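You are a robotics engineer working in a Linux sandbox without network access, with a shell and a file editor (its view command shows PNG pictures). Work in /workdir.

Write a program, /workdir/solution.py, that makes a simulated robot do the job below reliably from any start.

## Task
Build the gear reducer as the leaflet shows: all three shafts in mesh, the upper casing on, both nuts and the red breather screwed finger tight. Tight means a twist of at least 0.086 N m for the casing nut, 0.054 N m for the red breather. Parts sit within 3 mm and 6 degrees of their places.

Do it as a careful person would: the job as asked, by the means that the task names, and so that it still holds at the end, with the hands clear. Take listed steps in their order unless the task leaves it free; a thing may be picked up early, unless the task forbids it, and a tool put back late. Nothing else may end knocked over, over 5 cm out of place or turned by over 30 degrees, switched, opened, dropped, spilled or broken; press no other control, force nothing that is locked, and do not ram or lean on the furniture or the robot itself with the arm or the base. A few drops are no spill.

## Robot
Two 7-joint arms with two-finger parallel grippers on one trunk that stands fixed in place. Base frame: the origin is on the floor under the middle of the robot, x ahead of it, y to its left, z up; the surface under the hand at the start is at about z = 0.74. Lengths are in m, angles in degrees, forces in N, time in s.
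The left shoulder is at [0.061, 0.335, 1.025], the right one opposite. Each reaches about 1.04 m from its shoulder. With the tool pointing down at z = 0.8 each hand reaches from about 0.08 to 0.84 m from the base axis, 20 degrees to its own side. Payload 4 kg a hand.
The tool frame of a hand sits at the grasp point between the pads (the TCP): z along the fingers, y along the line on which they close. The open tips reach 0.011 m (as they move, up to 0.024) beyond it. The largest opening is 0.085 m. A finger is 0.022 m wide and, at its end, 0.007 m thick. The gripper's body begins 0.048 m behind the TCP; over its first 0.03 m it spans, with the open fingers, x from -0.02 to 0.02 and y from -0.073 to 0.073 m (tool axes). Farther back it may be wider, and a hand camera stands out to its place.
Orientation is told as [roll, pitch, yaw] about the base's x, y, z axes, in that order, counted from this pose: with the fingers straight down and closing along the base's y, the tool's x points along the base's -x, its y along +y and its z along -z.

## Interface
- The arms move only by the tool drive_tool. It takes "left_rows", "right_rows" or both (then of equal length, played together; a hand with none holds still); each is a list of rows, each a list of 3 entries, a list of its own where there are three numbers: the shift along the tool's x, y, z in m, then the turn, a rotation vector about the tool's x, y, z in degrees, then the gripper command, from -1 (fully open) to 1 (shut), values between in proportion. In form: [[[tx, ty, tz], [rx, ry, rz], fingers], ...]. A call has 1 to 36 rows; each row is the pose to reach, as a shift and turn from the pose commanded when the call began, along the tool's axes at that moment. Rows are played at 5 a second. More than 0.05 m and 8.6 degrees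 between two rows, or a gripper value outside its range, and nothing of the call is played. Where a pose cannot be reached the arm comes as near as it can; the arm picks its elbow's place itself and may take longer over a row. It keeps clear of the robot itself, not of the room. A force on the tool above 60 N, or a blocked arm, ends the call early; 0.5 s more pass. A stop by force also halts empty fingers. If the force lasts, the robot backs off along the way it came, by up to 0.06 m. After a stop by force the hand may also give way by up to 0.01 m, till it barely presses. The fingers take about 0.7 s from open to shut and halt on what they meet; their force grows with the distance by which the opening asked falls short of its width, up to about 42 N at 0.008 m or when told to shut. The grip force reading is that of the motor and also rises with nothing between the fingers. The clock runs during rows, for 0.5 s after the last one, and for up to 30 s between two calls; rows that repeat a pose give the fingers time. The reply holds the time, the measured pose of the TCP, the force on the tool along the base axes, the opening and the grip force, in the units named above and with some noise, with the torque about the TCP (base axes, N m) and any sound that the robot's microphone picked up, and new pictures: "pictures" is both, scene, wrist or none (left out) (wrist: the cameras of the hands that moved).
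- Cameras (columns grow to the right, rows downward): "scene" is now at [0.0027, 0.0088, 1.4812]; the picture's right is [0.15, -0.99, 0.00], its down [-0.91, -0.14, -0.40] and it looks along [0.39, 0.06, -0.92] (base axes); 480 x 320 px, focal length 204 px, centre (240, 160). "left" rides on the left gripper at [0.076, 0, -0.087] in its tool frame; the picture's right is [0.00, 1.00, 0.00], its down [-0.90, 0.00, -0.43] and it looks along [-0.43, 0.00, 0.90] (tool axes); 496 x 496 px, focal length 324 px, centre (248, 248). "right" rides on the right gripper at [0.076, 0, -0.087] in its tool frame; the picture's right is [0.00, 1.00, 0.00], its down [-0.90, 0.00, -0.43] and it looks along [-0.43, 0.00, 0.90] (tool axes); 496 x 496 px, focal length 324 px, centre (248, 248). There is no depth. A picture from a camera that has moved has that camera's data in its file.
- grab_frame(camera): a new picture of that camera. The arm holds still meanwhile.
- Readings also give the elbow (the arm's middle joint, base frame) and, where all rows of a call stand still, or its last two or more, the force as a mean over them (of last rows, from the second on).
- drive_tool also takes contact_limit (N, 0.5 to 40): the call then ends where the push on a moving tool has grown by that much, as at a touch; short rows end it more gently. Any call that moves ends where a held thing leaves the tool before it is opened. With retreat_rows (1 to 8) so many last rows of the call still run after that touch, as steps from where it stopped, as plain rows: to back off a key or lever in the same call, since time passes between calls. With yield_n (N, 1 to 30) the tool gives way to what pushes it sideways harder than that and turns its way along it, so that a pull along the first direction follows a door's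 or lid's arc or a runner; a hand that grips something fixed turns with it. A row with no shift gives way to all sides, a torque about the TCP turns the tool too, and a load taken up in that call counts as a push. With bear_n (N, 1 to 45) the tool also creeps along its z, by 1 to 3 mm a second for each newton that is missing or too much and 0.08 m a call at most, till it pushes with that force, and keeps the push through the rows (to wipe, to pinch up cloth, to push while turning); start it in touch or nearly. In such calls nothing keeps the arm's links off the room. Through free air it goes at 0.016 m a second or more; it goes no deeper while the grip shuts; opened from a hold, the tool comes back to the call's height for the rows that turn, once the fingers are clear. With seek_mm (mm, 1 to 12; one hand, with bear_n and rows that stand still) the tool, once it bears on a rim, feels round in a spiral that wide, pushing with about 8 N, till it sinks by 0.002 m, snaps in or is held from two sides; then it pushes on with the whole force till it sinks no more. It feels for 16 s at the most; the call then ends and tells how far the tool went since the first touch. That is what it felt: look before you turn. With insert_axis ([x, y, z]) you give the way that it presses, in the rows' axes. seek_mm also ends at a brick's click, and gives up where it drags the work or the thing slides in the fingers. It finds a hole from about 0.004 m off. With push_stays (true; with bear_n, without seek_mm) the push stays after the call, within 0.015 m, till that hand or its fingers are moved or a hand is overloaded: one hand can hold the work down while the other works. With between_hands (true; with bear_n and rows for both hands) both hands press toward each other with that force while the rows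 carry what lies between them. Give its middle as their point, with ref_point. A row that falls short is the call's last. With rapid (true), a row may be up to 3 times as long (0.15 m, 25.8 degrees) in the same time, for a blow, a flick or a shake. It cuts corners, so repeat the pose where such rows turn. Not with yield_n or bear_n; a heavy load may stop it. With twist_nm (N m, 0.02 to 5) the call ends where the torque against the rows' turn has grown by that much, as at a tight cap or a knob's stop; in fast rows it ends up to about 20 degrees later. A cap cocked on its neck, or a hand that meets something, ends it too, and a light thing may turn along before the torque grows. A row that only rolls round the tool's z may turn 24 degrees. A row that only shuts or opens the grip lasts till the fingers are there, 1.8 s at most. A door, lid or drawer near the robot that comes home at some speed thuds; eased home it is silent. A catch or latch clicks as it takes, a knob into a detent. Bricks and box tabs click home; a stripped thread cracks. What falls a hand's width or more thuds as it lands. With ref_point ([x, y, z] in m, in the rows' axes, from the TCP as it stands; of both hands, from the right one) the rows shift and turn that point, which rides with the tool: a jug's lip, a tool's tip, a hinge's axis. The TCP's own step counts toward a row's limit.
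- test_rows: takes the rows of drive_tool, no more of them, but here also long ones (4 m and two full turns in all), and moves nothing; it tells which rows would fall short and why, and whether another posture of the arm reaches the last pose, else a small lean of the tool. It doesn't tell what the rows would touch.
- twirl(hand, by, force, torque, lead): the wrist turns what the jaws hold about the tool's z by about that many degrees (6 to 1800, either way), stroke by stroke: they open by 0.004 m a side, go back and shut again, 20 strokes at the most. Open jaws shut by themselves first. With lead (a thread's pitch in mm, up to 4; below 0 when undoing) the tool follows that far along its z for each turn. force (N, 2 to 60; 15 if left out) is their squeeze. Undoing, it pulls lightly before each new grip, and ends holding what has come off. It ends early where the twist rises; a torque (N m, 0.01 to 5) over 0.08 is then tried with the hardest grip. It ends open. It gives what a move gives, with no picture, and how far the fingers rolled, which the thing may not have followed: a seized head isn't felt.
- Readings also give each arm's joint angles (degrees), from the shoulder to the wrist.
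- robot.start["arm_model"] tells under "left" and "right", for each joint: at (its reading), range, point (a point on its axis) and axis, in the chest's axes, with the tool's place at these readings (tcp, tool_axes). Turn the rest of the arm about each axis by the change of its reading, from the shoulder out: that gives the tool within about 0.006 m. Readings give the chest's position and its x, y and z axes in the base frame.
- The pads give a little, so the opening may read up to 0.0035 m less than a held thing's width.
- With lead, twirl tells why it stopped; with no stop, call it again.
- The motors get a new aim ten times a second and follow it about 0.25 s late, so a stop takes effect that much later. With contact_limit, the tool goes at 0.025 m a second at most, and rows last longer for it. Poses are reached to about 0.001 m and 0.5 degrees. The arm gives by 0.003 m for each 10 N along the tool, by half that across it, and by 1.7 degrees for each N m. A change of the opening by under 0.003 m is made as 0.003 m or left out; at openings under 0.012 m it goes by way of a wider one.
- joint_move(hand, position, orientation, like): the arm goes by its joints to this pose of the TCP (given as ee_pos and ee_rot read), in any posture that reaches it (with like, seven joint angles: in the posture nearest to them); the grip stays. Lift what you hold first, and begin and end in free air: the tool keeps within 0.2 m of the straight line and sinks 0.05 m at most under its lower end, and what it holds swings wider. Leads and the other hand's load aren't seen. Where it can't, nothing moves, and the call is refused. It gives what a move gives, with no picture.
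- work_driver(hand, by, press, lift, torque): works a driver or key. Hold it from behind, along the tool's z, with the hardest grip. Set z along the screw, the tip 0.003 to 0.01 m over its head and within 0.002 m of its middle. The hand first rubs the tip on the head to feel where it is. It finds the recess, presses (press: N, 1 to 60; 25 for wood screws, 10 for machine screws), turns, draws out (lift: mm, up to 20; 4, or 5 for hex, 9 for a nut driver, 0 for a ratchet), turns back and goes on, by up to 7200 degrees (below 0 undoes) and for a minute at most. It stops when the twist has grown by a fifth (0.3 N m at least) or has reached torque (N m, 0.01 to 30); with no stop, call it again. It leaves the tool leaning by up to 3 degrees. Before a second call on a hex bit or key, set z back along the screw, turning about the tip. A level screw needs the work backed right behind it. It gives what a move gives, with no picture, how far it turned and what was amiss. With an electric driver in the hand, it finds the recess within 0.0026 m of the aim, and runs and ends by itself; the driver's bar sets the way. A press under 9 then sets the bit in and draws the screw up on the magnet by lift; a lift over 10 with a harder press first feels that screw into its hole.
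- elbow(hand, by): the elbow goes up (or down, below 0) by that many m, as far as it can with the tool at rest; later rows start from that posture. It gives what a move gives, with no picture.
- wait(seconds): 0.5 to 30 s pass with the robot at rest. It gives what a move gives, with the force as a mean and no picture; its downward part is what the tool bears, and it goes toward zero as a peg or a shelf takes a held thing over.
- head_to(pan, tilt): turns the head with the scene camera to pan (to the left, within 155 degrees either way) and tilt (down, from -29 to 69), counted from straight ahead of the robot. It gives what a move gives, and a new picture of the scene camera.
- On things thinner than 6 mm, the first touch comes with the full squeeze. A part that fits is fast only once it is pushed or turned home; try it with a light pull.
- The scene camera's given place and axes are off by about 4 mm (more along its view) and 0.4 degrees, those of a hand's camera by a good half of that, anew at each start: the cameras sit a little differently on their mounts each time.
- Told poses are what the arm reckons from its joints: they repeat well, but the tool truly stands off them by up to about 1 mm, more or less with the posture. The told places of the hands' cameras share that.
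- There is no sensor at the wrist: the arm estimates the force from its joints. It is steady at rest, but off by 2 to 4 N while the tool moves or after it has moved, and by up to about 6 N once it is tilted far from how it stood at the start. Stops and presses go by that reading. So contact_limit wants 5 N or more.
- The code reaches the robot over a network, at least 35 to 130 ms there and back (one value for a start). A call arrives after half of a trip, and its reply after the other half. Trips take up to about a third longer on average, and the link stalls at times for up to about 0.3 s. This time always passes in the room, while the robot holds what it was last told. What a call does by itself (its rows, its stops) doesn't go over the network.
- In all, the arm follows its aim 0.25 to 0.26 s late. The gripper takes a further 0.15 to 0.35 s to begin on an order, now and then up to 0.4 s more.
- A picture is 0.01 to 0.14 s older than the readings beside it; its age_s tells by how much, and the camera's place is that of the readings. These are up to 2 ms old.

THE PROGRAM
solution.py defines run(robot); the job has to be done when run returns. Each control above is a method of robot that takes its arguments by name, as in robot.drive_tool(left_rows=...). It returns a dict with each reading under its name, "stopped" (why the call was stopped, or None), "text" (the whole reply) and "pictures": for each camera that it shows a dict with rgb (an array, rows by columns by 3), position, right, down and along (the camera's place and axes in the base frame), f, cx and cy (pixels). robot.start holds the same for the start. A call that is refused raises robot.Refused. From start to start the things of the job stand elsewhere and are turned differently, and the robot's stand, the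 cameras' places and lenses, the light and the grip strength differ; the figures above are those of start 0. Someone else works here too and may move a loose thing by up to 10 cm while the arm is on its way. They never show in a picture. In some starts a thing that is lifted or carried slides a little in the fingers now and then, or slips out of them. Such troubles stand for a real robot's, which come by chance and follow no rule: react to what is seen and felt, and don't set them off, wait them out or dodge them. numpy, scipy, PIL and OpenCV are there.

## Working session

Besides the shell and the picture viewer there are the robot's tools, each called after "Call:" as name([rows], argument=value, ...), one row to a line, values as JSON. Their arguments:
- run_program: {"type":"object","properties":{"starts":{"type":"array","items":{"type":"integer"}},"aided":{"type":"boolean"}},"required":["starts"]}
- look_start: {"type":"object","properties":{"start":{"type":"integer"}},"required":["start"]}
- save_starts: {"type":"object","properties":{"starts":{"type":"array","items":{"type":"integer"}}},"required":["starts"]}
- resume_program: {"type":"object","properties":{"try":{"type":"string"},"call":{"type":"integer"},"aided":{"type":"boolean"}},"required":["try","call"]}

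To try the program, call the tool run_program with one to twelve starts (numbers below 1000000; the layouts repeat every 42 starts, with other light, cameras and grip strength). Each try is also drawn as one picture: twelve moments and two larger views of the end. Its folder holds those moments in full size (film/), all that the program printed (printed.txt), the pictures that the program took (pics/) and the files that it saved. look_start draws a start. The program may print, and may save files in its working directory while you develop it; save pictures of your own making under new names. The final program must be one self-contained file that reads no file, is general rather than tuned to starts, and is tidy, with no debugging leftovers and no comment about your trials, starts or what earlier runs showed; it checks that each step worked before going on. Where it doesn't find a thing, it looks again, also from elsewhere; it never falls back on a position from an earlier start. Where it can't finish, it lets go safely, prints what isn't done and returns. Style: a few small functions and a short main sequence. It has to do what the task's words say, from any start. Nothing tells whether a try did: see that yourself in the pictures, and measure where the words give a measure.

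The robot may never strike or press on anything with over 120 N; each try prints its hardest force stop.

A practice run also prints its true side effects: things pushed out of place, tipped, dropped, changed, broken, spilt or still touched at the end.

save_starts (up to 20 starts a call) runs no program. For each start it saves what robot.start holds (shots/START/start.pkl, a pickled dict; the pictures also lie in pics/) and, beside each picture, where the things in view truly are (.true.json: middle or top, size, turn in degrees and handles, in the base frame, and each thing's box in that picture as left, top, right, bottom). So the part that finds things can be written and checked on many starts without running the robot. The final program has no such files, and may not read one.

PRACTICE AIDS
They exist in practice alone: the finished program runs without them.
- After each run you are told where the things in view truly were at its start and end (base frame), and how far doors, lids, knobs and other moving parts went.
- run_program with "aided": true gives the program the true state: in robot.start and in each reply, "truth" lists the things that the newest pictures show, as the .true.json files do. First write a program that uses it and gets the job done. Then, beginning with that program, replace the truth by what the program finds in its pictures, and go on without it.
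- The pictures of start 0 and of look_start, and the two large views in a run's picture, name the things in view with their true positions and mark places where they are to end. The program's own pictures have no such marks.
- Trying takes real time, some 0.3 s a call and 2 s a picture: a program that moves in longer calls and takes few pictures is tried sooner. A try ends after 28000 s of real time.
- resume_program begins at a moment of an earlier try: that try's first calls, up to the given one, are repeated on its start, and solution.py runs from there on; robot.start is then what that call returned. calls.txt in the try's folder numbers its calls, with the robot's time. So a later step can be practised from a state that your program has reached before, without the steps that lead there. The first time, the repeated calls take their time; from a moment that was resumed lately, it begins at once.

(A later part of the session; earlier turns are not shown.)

View /workdir/dev/m.png

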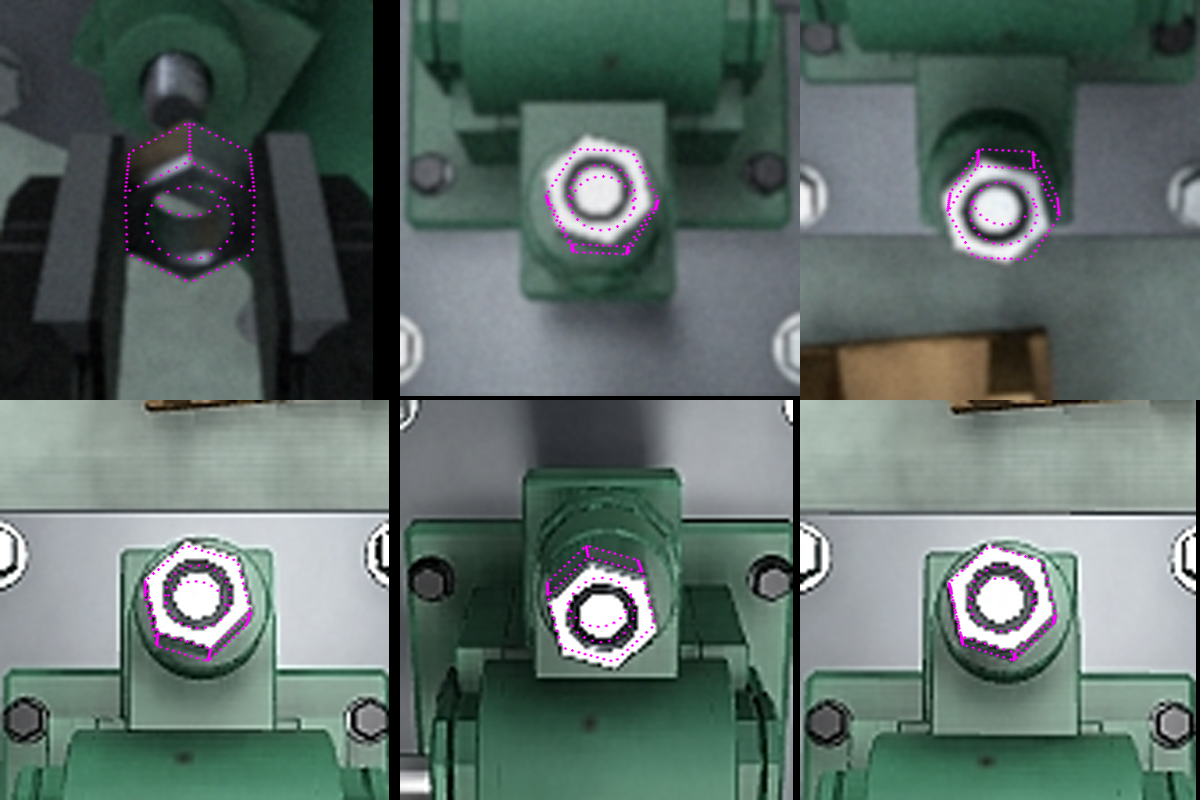

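```bash
cd /workdir && wc -l src/*.py && cat src/h_steps.py
```

```text
   95 src/a_geom.py
   93 src/b_shape.py
  106 src/c_parts.py
  176 src/d_sight.py
  259 src/e_find.py
  166 src/f_arm.py
  248 src/g_plan.py
  578 src/h_steps.py
 1721 total

# ---------------------------------------------------------------- knowing the bench

TRIES = 12
FINE = (7, 5, 4, 3, 2, 1.5, 1, 1)


class Job:
    """The robot and what is known of the bench."""

    def __init__(self, robot):
        self.robot, self.arms = robot, [Arm(robot, side) for side in ("left", "right")]
        self.leaflet, self.lower = Part("leaflet", LEAFLET), Part("lower casing", LOWER)
        self.rest, self.block = Part("shaft rest", REST), Part("plug block", BLOCK)
        self.upper = Part("upper casing", UPPER, rests=[(0, 0, roll) for roll in (0, 105, -105, 165, -165)])
        self.output = Part("output shaft", OUTPUT, 15 * DEG, ((65, 0), (90, 0), (100, 3), (149, 0), (180, 0)))
        self.counter = Part("countershaft", COUNTER, 30 * DEG, ((90, 0), (57, 0), (149, 0), (180, 0), (0, 0)))
        self.pinion = Part("pinion shaft", PINION, 30 * DEG, ((78, 0), (90, 0), (90, 25)))
        self.breather = Part("red breather", BREATHER, 60 * DEG, ((86, 0), (47, 0), (180, 0), (0, 4.5)))
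        self.nuts = [Part("casing nut", NUT, 60 * DEG, ((0, 0), (90, 0))) for _ in STUDS]
        self.loose = [self.upper, self.rest, self.block, self.output, self.pinion, self.counter, self.breather,
                      *self.nuts]
        self.spots, self.tried, self.surveys = [], [], 0

    def obstacles(self, but=None):
        parts = [self.leaflet, self.lower, *self.loose]
        return [(part.shape, part.T) for part in parts if part is not but and part.T is not None]


def survey(job):
    """Each hand's views of its half of the bench, from other places each time."""
    shift, yaw, distance = ((0, 90, 0.34), (0.04, 45, 0.3), (-0.04, 135, 0.32))[job.surveys % 3]
    job.surveys += 1
    spots = [(x, y) for k, y in enumerate((0.08, 0.29, 0.5)) for x in (0.32, 0.5, 0.68)[::(-1) ** k]]
    return {arm: [view for x, y in spots for view in
                  look(job, arm, np.array([x + shift, (y - shift) * arm.sign, BENCH]), distance, yaw * arm.sign, 25)]
            for arm in job.arms}


def calibrate(job, views):
    """Finds how the cameras truly sit on the hands, by looking at the lower casing from several sides."""
    middle = job.lower.T[:3, 3] - Z * 0.012
    groups = {arm: views[arm] + [view for yaw in (0, 90, 180) for pitch in (15, -15)
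                                 for view in look(job, arm, middle, 0.22, yaw * arm.sign, pitch)]
              for arm in job.arms[::-1]}
    fits = [fit_mounts(list(groups.values()), turned(job.lower.T, Z * turn)) for turn in (0, np.pi)]
    score, T, mounts = max(fits, key=lambda fit: fit[0])
    if score < SEEN:
        raise Failed("the lower casing was not made out")
    job.lower.T = T
    for arm, mount in zip(groups, mounts):
        for holder in (arm, *views[arm]):
            holder.mount = mount


def take_stock(job, views):
    """Keeps the loose things that are still seen where they were, and searches for the others."""
    for part in job.loose:
        if part.T is not None and not part.fitted:
            score, T = best_of(part, [(1, part.T)], views, job.obstacles(part))
            note('still', part.name, round(float(score), 2))
            part.T = T if score > 1.2 * LIKE else None
    for part in job.loose:
        if part.T is None:
            part.T = find(part, views, job.obstacles(), job.lower.T if part.handled else None)
    job.spots = bare_spots(views)


def look_around(job):
    """Surveys the bench, a second time if something is missing."""
    views = []
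    for _ in range(2):
        views += sum(survey(job).values(), [])
        take_stock(job, views)
        if all(part.T is not None for part in job.loose):
            break


def get_bearings(job, lower):
    """Finds the leaflet's stand and the lower casing, calibrates the hands' cameras and finds the loose things."""
    for arm in job.arms:
        park(job, arm)
    for pan, tilt in ((0, 50), (10, 40), (-10, 60)):
        picture = job.robot.head_to(pan=pan, tilt=tilt)["pictures"]["scene"]
        scene = View(picture, camera_pose(picture))
        job.leaflet.T = find_leaflet(scene)
        if job.leaflet.T is not None:
            break
    views = survey(job)
    both = sum(views.values(), [])
    lower.T = find(lower, both, job.obstacles(lower))
    if lower.T is None:
        raise Failed("the lower casing was not found")
    calibrate(job, views)
    if job.leaflet.T is not None:
        in_front = shifted(job.leaflet.T, -X * 0.012)
        job.leaflet.T = refine(LEAFLET, in_front, both, (20, 20, 0.1, 0.05, 0.05, 5), (12, 10, 8, 6, 4, 3, 2))[0]
    take_stock(job, both)
    if any(part.T is None for part in job.loose):
        look_around(job)
    lower.fitted = True


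def at_rest(part):
    """The part's pose in the nearest of the ways in which it can lie, and the slack that keeps it so."""
    x, y, z = part.T[:3, 2]
    tilt, lift = min(part.rests, key=lambda rest: abs(rest[0] * DEG - np.arctan2(np.hypot(x, y), z)))
    T = pose(part.T[:3, 3], rot(Z * np.arctan2(y, x)) @ rot(Y * tilt * DEG)) if tilt % 180 else levelled(part.T)
    above = over_bench(part.shape, T) - lift * MM
    return (shifted(T, -Z * above), (20, 20, 0.05, 0.05, 0.05, 30)) if above < 4 * MM else (T, LEVEL)


def settle(job, part, views):
    """Takes the part's pose from close views, each of which has to show it. A small part is likely to lie at rest."""
    def fit(weight, T, slack):
        T, scores = lock_on(part, T, views, slack, sigmas=FINE, others=job.obstacles(part))
        return weight * scores.mean(), T, scores

    if part.shape is NUT and part.T[2, 2] < 0:
        part.T = part.T @ pose(R=rot(X * np.pi))
    fits = [fit(1.3, *at_rest(part))] if part.shape.radius < 0.04 else []
    if not fits or abs(part.T[2, 2]) < 0.97:
        fits.append(fit(1, part.T, FREE))
    _, T, scores = ranked(fits)[0]
    if scores.min() < 0.8 * SEEN or scores.mean() < SEEN:
        part.misses.append(part.T)
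        raise Failed(f"the {part.name} is not where it was")
    part.T = shifted(T, -Z * min(over_bench(part.shape, T), 0))


def reconsider(job, part, views):
    """Lets close views decide between the pose that the part is thought to have and others near it."""
    known, zone = job.obstacles(part), part.T[:2, 3] + np.outer(BOTH, (1, 1)) * (0.1 + part.shape.radius)
    others = [(1, T) for _, T in guesses(part, views, known, zone) if gap(T, part.T)[0] < 0.1]
    T = best_of(part, [(1.1, part.T), *others], views, known)[1]
    part.T = part.T if T is None else T


def inspect(job, part, arm=None, doubtful=False):
    """Two close looks at a part, with this arm or the nearer one, else with the other; gives the views."""
    if part.T is None:
        raise Failed(f"the {part.name} was not found")
    views = []
    for arm in sorted(job.arms, key=lambda other: (other is not arm, -other.sign * part.T[1, 3])):
        if len(views) < 2:
            views += [view for pitch in (35, 5) for view in look(job, arm, part.T[:3, 3], 0.2, 90 * arm.sign, pitch)]
    if not views:
        part.misses.append(part.T)
        raise Failed(f"the {part.name} is out of reach")
    if doubtful:
        reconsider(job, part, views)
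    settle(job, part, views)
    return views


def true_up(job, base, views):
    """Corrects the pose of a thing that stands level by a little, to where these views show it."""
    T, scores = refine(base.shape, base.T, views, (2, 2, 1.5, 0.01, 0.01, 1), (4, 3, 2, 1.5, 1, 1), job.obstacles(base))
    if scores.max() < SEEN:
        raise Failed(f"the {base.name} is not where it was")
    base.T = T


# ---------------------------------------------------------------- taking and placing

def reach_for(job, arm, part, grip):
    """Brings the open fingers round the part, with a last look on the way; gives the grip as it then is."""
    job.tried.append(grip.T)
    part.handled = True
    arm.go(*way_over(job, arm, backed(grip.T, HOVER)))
    arm.raise_elbow()
    view = arm.picture()
    sight, slack = frame(view.T[:3, 0], part.T[:3, 3] - view.eye), (2, 2, 0.2, 0.3, 0.3, 2)
    T, scores = refine(part.shape, part.T, [view], slack, (5, 3, 2, 1.5, 1), job.obstacles(part), sight)
    if scores[0] < 0.8 * SEEN:
        raise Failed(f"the {part.name} is not where it was")
    grip, part.T = Grip(T @ inv(part.T) @ grip.T, grip.width), T
    arm.fingers(grip.width + PLAY)
    arm.go(backed(grip.T, 0.02))
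    if arm.feel(grip.T) > 2.5 * MM:
        raise Failed(f"the fingers met something on the way to the {part.name}")
    return grip


def pick(job, arm, part, grip):
    """Takes the part and lifts it a little."""
    grip = reach_for(job, arm, part, grip)
    arm.fingers(0)
    if abs(arm.width - grip.width + MM) > 4 * MM:
        raise Failed(f"the fingers missed the {part.name}")
    arm.load = Load(part, inv(arm.T) @ part.T, grip)
    arm.go(shifted(arm.T, Z * 0.014), step=0.007)
    check_load(arm, arm.picture())


def check_load(arm, view):
    """Sees where the part now sits in the hand; its depth, tilt and turn are taken anew only if it has moved."""
    shape, expected, along = arm.load.part.shape, arm.T @ arm.load.held, arm.T[:3, 2]

    def fit(slack, slid=0, turn=0):
        start = nudged(expected, np.r_[along * slid * MM, along * turn * DEG])
        T, scores = refine(shape, start, [view], slack, FINE, axes=arm.T[:3, :3])
        return scores[0] - abs(slid) / 160 - abs(turn) / 400, T

    score, T = fit((1, 0.3, 0.1, 0.5, 0.5, 1))
    if score < SEEN or gap(T, expected)[0] > 1.5 * MM or gap(T, expected)[1] > 2 * DEG:
        moves = (0, 0), (8, 0), (-8, 0), (0, 20), (0, -20)
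        score, T = ranked([(score, T), *(fit((5, 0.5, 5, 1, 15, 2), *move) for move in moves)])[0]
    if score < SEEN:
        raise Failed(f"the {arm.load.part.name} has shifted in the fingers")
    arm.load.held = inv(arm.T) @ T


def release(arm):
    """Opens the fingers a little and draws them back."""
    if arm.load:
        arm.load.part.T, arm.load = arm.T @ arm.load.held, None
    arm.fingers(min(arm.width + PLAY, OPEN))
    arm.go(backed(arm.T, HOVER), step=0.015)


def set_down(job, arm, target):
    carry(job, arm, shifted(target, Z * 0.015))
    arm.feel(shifted(target, -Z * 4 * MM), 7, 2 * MM)
    release(arm)


def roomy_spots(job, part):
    """Some bare spots with room for the part, from other things and from the bench's edge; the handiest first."""
    edges = np.vstack([place(T, shape.points[::5])[:, :2] for shape, T in job.obstacles(part)])
    inland = np.minimum(job.spots - job.spots.min(0), job.spots.max(0) - job.spots)[:, :2].min(1)
    room = np.minimum([norm(edges - spot[:2], axis=1).min() for spot in job.spots], inland) - part.shape.radius
    cost = [abs(spot[0] - 0.47) + 0.3 * norm(spot - part.T[:3, 3]) + 0.2 * abs(spot[1]) - 2 * min(wide, 0.08)
            for spot, wide in zip(job.spots, room)]
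    return [job.spots[k] for k in np.argsort(cost) if room[k] > 0.015][:40:4]


def laid(shape, T, spot):
    """T lowered onto the bench at the spot, in twelve turns."""
    low = pose((*spot[:2], T[2, 3] - over_bench(shape, T)), T[:3, :3])
    return [turned(low, Z * yaw * DEG) for yaw in range(0, 360, 30)]


def better_places(job, part, will_do):
    """Ways to lay the part down: at rest where it will do; else just in the open, tipped towards its rest."""
    spots, rest, level = roomy_spots(job, part), lying(part.shape, *part.rests[0]), part.rests[0][0] == 0
    for spot in spots:
        ends = list(filter(will_do, laid(part.shape, rest, spot)))
        yield lambda held: [end for T in ends for end in (spun(T, held, [0]) if level else most_upright(T, held))]
    up = swing(part.T[:3, 2], Z)
    for tip in [up - unit(up) * tilt for tilt in np.radians([30, 45, 120]) if level and tilt < norm(up)] + [0 * up]:
        ends = [T for spot in spots[:2] for T in laid(part.shape, turned(part.T, tip), spot)]
        yield lambda held: [T @ inv(held) for T in ends]


def relay(job, part, any_grips, grips, goals):
    """Lays the part down where, and turned so that, one of the grips can take it to its goal."""
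    def will_do(T):
        return all(any(plans(job, part, U, grips(U), goals)) for U in (turned(T, Z * off) for off in (0, 0.15, -0.15)))

    takes = possible_grips(job, part, any_grips(part.T))
    for places in better_places(job, part, will_do) if takes else ():
        plan = best_plan(job, part, takes, places)
        if plan:
            arm, grip, target = plan
            end = target @ inv(grip.T) @ part.T
            pick(job, arm, part, grip)
            return set_down(job, arm, end @ inv(arm.load.held))
    raise Failed(f"no way was found to take the {part.name}")


def fetch(job, part, grips, goals, any_grips):
    """Picks the part up for one of its goals, after laying it better if need be; gives the arm and its target."""
    for _ in range(4):
        inspect(job, part, doubtful=part.handled)
        plan = best_plan(job, part, grips(part.T), goals)
        if plan:
            pick(job, plan[0], part, plan[1])
            return plan[0], plan[2]
        relay(job, part, any_grips, grips, goals)
    raise Failed(f"the {part.name} could not be laid so that it can be taken")


def aim(job, arm, base):
    """From above the goal: sees where the part sits in the hand, and where its base stands."""
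    view = arm.picture()
    check_load(arm, view)
    arm.load.part.T = arm.T @ arm.load.held
    true_up(job, base, [view])


def lower_onto(job, arm, base, target, target_of, clear, slack):
    """Lowers the load to target_of(pose in the hand, attempt), aiming anew whenever it stops short.

    A load that keeps stopping just short has slid down in the fingers, and is home all the same.
    """
    carry(job, arm, shifted(target, Z * (clear + 0.012)))
    for attempt in range(4):
        aim(job, arm, base)
        target = target_of(arm.load.held, attempt)
        arm.go(shifted(target, Z * clear), step=0.004)
        arm.feel(shifted(target, -Z * 2 * MM), 10, 2.5 * MM)
        note('short', (arm.T[2, 3] - target[2, 3]) / MM)
        if arm.T[2, 3] - target[2, 3] < min(slack + attempt * 1.5 * MM, 6 * MM):
            return
        arm.go(shifted(target, Z * (clear + 0.012)), step=0.006)
    raise Failed(f"the {arm.load.part.name} would not go down into its place")


def sits_at(part, goal, distance=2 * MM, angle=3 * DEG):
    """Whether the part was last seen at the goal; a round one may be turned about its axis."""
    if part.T is None:
        return False
    apart, turn = gap(part.T, goal)
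    return apart < distance and (norm(swing(part.T[:3, 2], goal[:3, 2])) if part.period else turn) < angle


# ---------------------------------------------------------------- shafts and upper casing

def bearing_grips(T):
    return end_grips(T, 0, 0.056, -5.5 * MM, LEANS)


def seat_of(job, shaft):
    x, facing = {job.output: (SEATS[0], 90), job.counter: (SEATS[1], -90), job.pinion: (SEATS[2], -90)}[shaft]
    return job.lower.T @ pose((x * MM, 0, 0), rot(X * facing * DEG))


def seat_shaft(job, part):
    gear_width, clear = (0.034, 0.023) if part is job.pinion else (0.064, 0.034)

    def any_grips(T):
        return bearing_grips(T) + [grip for depth, doubt in ((13, 0.2), (6, 0.8))
                                   for grip in side_grips(T, 9 * MM, gear_width, depth * MM, LEANS, doubt)]

    def goals(held):
        return most_upright(seat_of(job, part), held)

    def target_of(held, attempt):
        return goals(held)[0] @ held @ pose(R=rot(Z * (0, 7, -7, 3)[attempt] * DEG)) @ inv(held)

    arm = None
    if not sits_at(part, seat_of(job, part)):
        arm, target = fetch(job, part, bearing_grips, goals, any_grips)
        lower_onto(job, arm, job.lower, target, target_of, clear, 2 * MM)
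        release(arm)
    views = inspect(job, part, arm)
    true_up(job, job.lower, views)
    for shaft in [shaft for shaft in (job.output, job.counter, job.pinion) if shaft.fitted or shaft is part]:
        shaft.fitted = False
        settle(job, shaft, views)
        note('seated', _p(inv(seat_of(job, shaft)) @ shaft.T))
        if not sits_at(shaft, seat_of(job, shaft)):
            raise Failed(f"the {shaft.name} is not in its seat")
        shaft.fitted = True


def hood_grips(T):
    return [grip for lean in (0, 10, -10, 20, -20)
            for grip in pinches(place(T, Z * 0.02), T[:3, 1], 0.048, -0.011 * np.sin(abs(lean) * DEG), [lean])]


def wall_grips(T):
    """Grips for an upper casing that may lie on its side or its back."""
    walls = [pinches(place(T, (x * MM, side * 0.033, 0.009)), T[:3, 2], 0.0185, 7 * MM, [0], 0.3)
             for x in (14.5, -30.5) for side in BOTH]
    return sum(walls, hood_grips(T) + pinches(place(T, Z * 0.009), T[:3, 1], 0.066, 5 * MM, LEANS, 0.3))


def close_casing(job, part):
    def target_of(held, attempt):
        return job.lower.T @ pose((0, (0, 0, 0.7, -0.7)[attempt] * MM, 0)) @ inv(held)

    arm = None
    if not sits_at(part, job.lower.T):
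        arm, target = fetch(job, part, hood_grips, lambda held: spun(job.lower.T, held, [0]), wall_grips)
        lower_onto(job, arm, job.lower, target, target_of, 0.036, 2 * MM)
        release(arm)
    true_up(job, job.lower, inspect(job, part, arm))
    note('seated', _p(inv(job.lower.T) @ part.T))
    if not sits_at(part, job.lower.T):
        raise Failed("the upper casing is not down on the lower one")
    part.T, part.fitted = levelled(pose((*part.T[:2, 3], job.lower.T[2, 3]), part.T[:3, :3])), True


# ---------------------------------------------------------------- nuts and breather

LEAD = 1.5 * MM
LEVER, LEAST_TORQUE = 7.5 * MM, 0.14


def nut_grips(T):
    return side_grips(T, 0, 0.017, 2.5 * MM, [0]) if abs(T[2, 2]) > 0.95 else []


def any_nut_grips(T):
    return [grip for depth, doubt in ((2.5 * MM, 0), (-1.5 * MM, 0.8)) for grip in
            side_grips(T, 0, 0.017, depth, LEANS, doubt) + end_grips(T, 0, 0.01, depth, LEANS, doubt)]


def head_grips(T):
    return side_grips(T, 0, 0.02, -2.5 * MM, [0]) if T[2, 2] > 0.95 else []


def cap_grips(T, leans=(45, -45, 37, -37, 53, -53)):
    return side_grips(shifted(T, -Z * 0.5 * MM), 10.5 * MM, 0.02, 0, leans if T[2, 2] < 0.5 else LEANS)


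def any_breather_grips(T):
    steep = side_grips(T, 10.5 * MM, 0.02, 4 * MM, LEANS[:3])
    return steep + cap_grips(T, LEANS[3:]) + end_grips(T, 6 * MM, 0.026, 3 * MM, LEANS, 0.5)


def start_thread(job, arm, target, spot):
    """Sets the load on its thread, and turns it under a light push until it holds against a light pull."""
    part, target = arm.load.part, shifted(target, Z * 0.02)
    wind = arm.sign * arm.solve([target])[0][0, 6] + 75 * DEG
    carry(job, arm, turned(target, Z * wind, place(job.upper.T, spot)))
    for _ in range(4):
        aim(job, arm, job.upper)
        centre = place(job.upper.T, spot)
        upright = pose(arm.T[:3, 3], downward(lean_and_yaw(arm.T[:3, :3])[1]))
        target = shifted(upright, centre - (upright @ arm.load.held)[:3, 3])
        arm.go(shifted(target, Z * 4 * MM), step=0.004)
        arm.feel(shifted(target, -Z * 4 * MM), 7, 1.5 * MM)
        note('touch', (arm.T[2, 3] - target[2, 3]) / MM)
        arm.drive([turned(arm.aim, -Z * turn * DEG, centre) for turn in range(0, 151, 10)], bear_n=5)
        down = arm.T
        note('turned', (arm.T[2, 3] - target[2, 3]) / MM)
        left = arm.feel(shifted(down, Z * 6 * MM), 6, MM)
        note('pull', left / MM)
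        if left > 2.5 * MM:
            arm.drive([down] * 2)
            part.T, arm.load = levelled(pose(centre - Z * LEAD, (arm.T @ arm.load.held)[:3, :3])), None
            return
        arm.go(shifted(arm.T, Z * 0.014), shifted(target, Z * 0.02))
    raise Failed(f"the thread of the {part.name} would not catch")


def tighten(job, arm, part, grip, seat, torque):
    """Turns the part until it takes the torque twice, the second time at once; the fingers sink with it.

    A weak grip would ride round the corners, so less torque is asked of it.
    """
    axis, above, stops = arm.T[:2, 3], grip.T[2, 3] - part.T[2, 3], 0
    arm.fingers(0)
    torque = float(np.clip(arm.reply[arm.side + "_grip_force"] * LEVER, LEAST_TORQUE, torque))
    for _ in range(10):
        arm.fingers(grip.width + PLAY)
        arm.go(pose((*axis, part.T[2, 3] + above), downward(lean_and_yaw(arm.T[:3, :3])[1])), step=2 * MM)
        arm.read(job.robot.twirl(hand=arm.side, by=180 if stops else 540, lead=LEAD / MM, torque=torque, force=20))
        rolled, stopped = arm.reply["fingers rolled"], "torque" in (arm.reply["stopped"] or "")
        part.T = raised(shifted(part.T, -Z * LEAD * rolled / 360), seat[2, 3])
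        if stopped and stops and rolled < 20:
            return
        stops += stopped
    raise Failed(f"the {part.name} does not get tight")


def on_thread(job, part, seat):
    """Whether a close look shows the part on its thread already."""
    if part.T is None or gap(part.T, seat)[0] > 0.02:
        return False
    inspect(job, part)
    return norm((part.T - seat)[:2, 3]) < 3 * MM and sits_at(part, seat, 0.012, 10 * DEG)


def screw_on(job, part, grips, any_grips, place_mm, travel_mm, torque):
    """Screws the part down to its place on the upper casing, from travel_mm above that."""
    seat = job.upper.T @ pose(np.array(place_mm) * MM)
    start = shifted(seat, Z * travel_mm * MM)
    if on_thread(job, part, seat):
        plan = best_plan(job, part, grips(part.T), lambda held: spun(part.T, held, [0]))
        if not plan:
            raise Failed(f"the {part.name} is out of reach")
        arm = plan[0]
        reach_for(job, arm, part, plan[1])
    else:
        arm, target = fetch(job, part, grips, lambda held: spun(start, held, range(0, 360, 30)), any_grips)
        start_thread(job, arm, target, (np.array(place_mm) + Z * travel_mm) * MM)
    tighten(job, arm, part, grips(part.T)[0], seat, torque)
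    release(arm)
    true_up(job, job.upper, inspect(job, part, arm))
    seat = job.upper.T @ pose(np.array(place_mm) * MM)
    note('seated', _p(inv(seat) @ part.T))
    if not sits_at(part, seat, 2.5 * MM, 6 * DEG):
        raise Failed(f"the {part.name} is not down on its seat")
    part.fitted = True


def screw_nut(job, part):
    x = STUDS[job.nuts.index(part)]
    screw_on(job, part, nut_grips, any_nut_grips, (x, 0, BOSS + 5), 9, 0.22)


def stand_breather(job):
    """Stands the breather in the plug block, so that it can be taken from above."""
    def goals(held):
        return spun(job.block.T, held, range(0, 360, 15))

    def target_of(held, attempt):
        along_sight = unit(arm.T[:3, 2] * (1, 1, 0)) * (0, 0, 2.2, -2.2)[attempt] * MM
        return levelled(pose(job.block.T[:3, 3] + along_sight, (arm.T @ held)[:3, :3])) @ inv(held)

    part = job.breather
    inspect(job, job.block)
    arm, target = fetch(job, part, cap_grips, goals, any_breather_grips)
    lower_onto(job, arm, job.block, target, target_of, 0.011, 5.5 * MM)
    release(arm)
    part.T = levelled(pose(job.block.T[:3, 3], part.T[:3, :3]))


def screw_breather(job, part):
    holes = [job.upper.T @ pose((VENT_X * MM, 0, VENT_Z * MM)), *[job.block.T] * (job.block.T is not None)]
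    if not any(sits_at(part, hole, 0.009, 12 * DEG) for hole in holes):
        stand_breather(job)
    screw_on(job, part, head_grips, head_grips, (VENT_X, 0, VENT_Z), 7, 0.18)


# ---------------------------------------------------------------- the sequence

def put_down(job, arm):
    """Lays down a load that may have slid: under the hand if the bench is bare there, else where it was taken."""
    load, held = arm.load, arm.load.held

    def lowered():
        return shifted(arm.T, -Z * (over_bench(load.part.shape, arm.T @ held) + 4 * MM))

    bodies = hand_at(lowered(), OPEN), (load.part.shape, lowered() @ held)
    if min(clearance(body, job.obstacles(load.part), 0) for body in bodies) < MARGIN:
        load.held = inv(arm.T) @ shifted(arm.T @ held, -Z * 0.015)
        with suppress(Failed):
            carry(job, arm, shifted(load.grip.T, Z * 0.03))
        load.held = held
    if arm.width > 3 * MM:
        arm.feel(lowered(), 7, 2 * MM)


def let_go(job):
    """Puts down what a hand still holds, and takes both hands out of the way."""
    for arm in sorted(job.arms, key=lambda arm: arm.T[2, 3]):
        arm.read(job.robot.wait(seconds=0.5))
        if arm.load and arm.width > 3 * MM:
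            put_down(job, arm)
        if arm.load or (arm.opening < OPEN and free_heights(job, arm, [arm.T], BENCH)[0] > arm.T[2, 3]):
            with suppress(Failed):
                release(arm)
        park(job, arm)


def attempt(job, step, part, again):
    """Does a step; after a mishap it first lets go and looks at the bench anew. Says whether it worked."""
    try:
        if again:
            let_go(job)
            if job.lower.fitted:
                look_around(job)
        step(job, part)
        return True
    except (Failed, job.robot.Refused, ValueError, IndexError) as why:
        print(why)
        note('MISHAP', why)
        return False


def run(robot):
    job = Job(robot)
    steps = {job.lower: get_bearings, job.output: seat_shaft, job.counter: seat_shaft, job.pinion: seat_shaft,
             job.upper: close_casing, job.nuts[0]: screw_nut, job.nuts[1]: screw_nut, job.breather: screw_breather}
    worked, tries = True, dict.fromkeys(steps, 0)
    while (todo := [part for part in steps if not part.fitted]) and tries[todo[0]] < TRIES:
        tries[todo[0]] += 1
        worked = attempt(job, steps[todo[0]], todo[0], again=not worked)
    try:
        let_go(job)
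    except (Failed, robot.Refused) as why:
        print(why)
    print("Not done: " + ", ".join(part.name for part in todo) if todo else "The gear reducer is built.")
```

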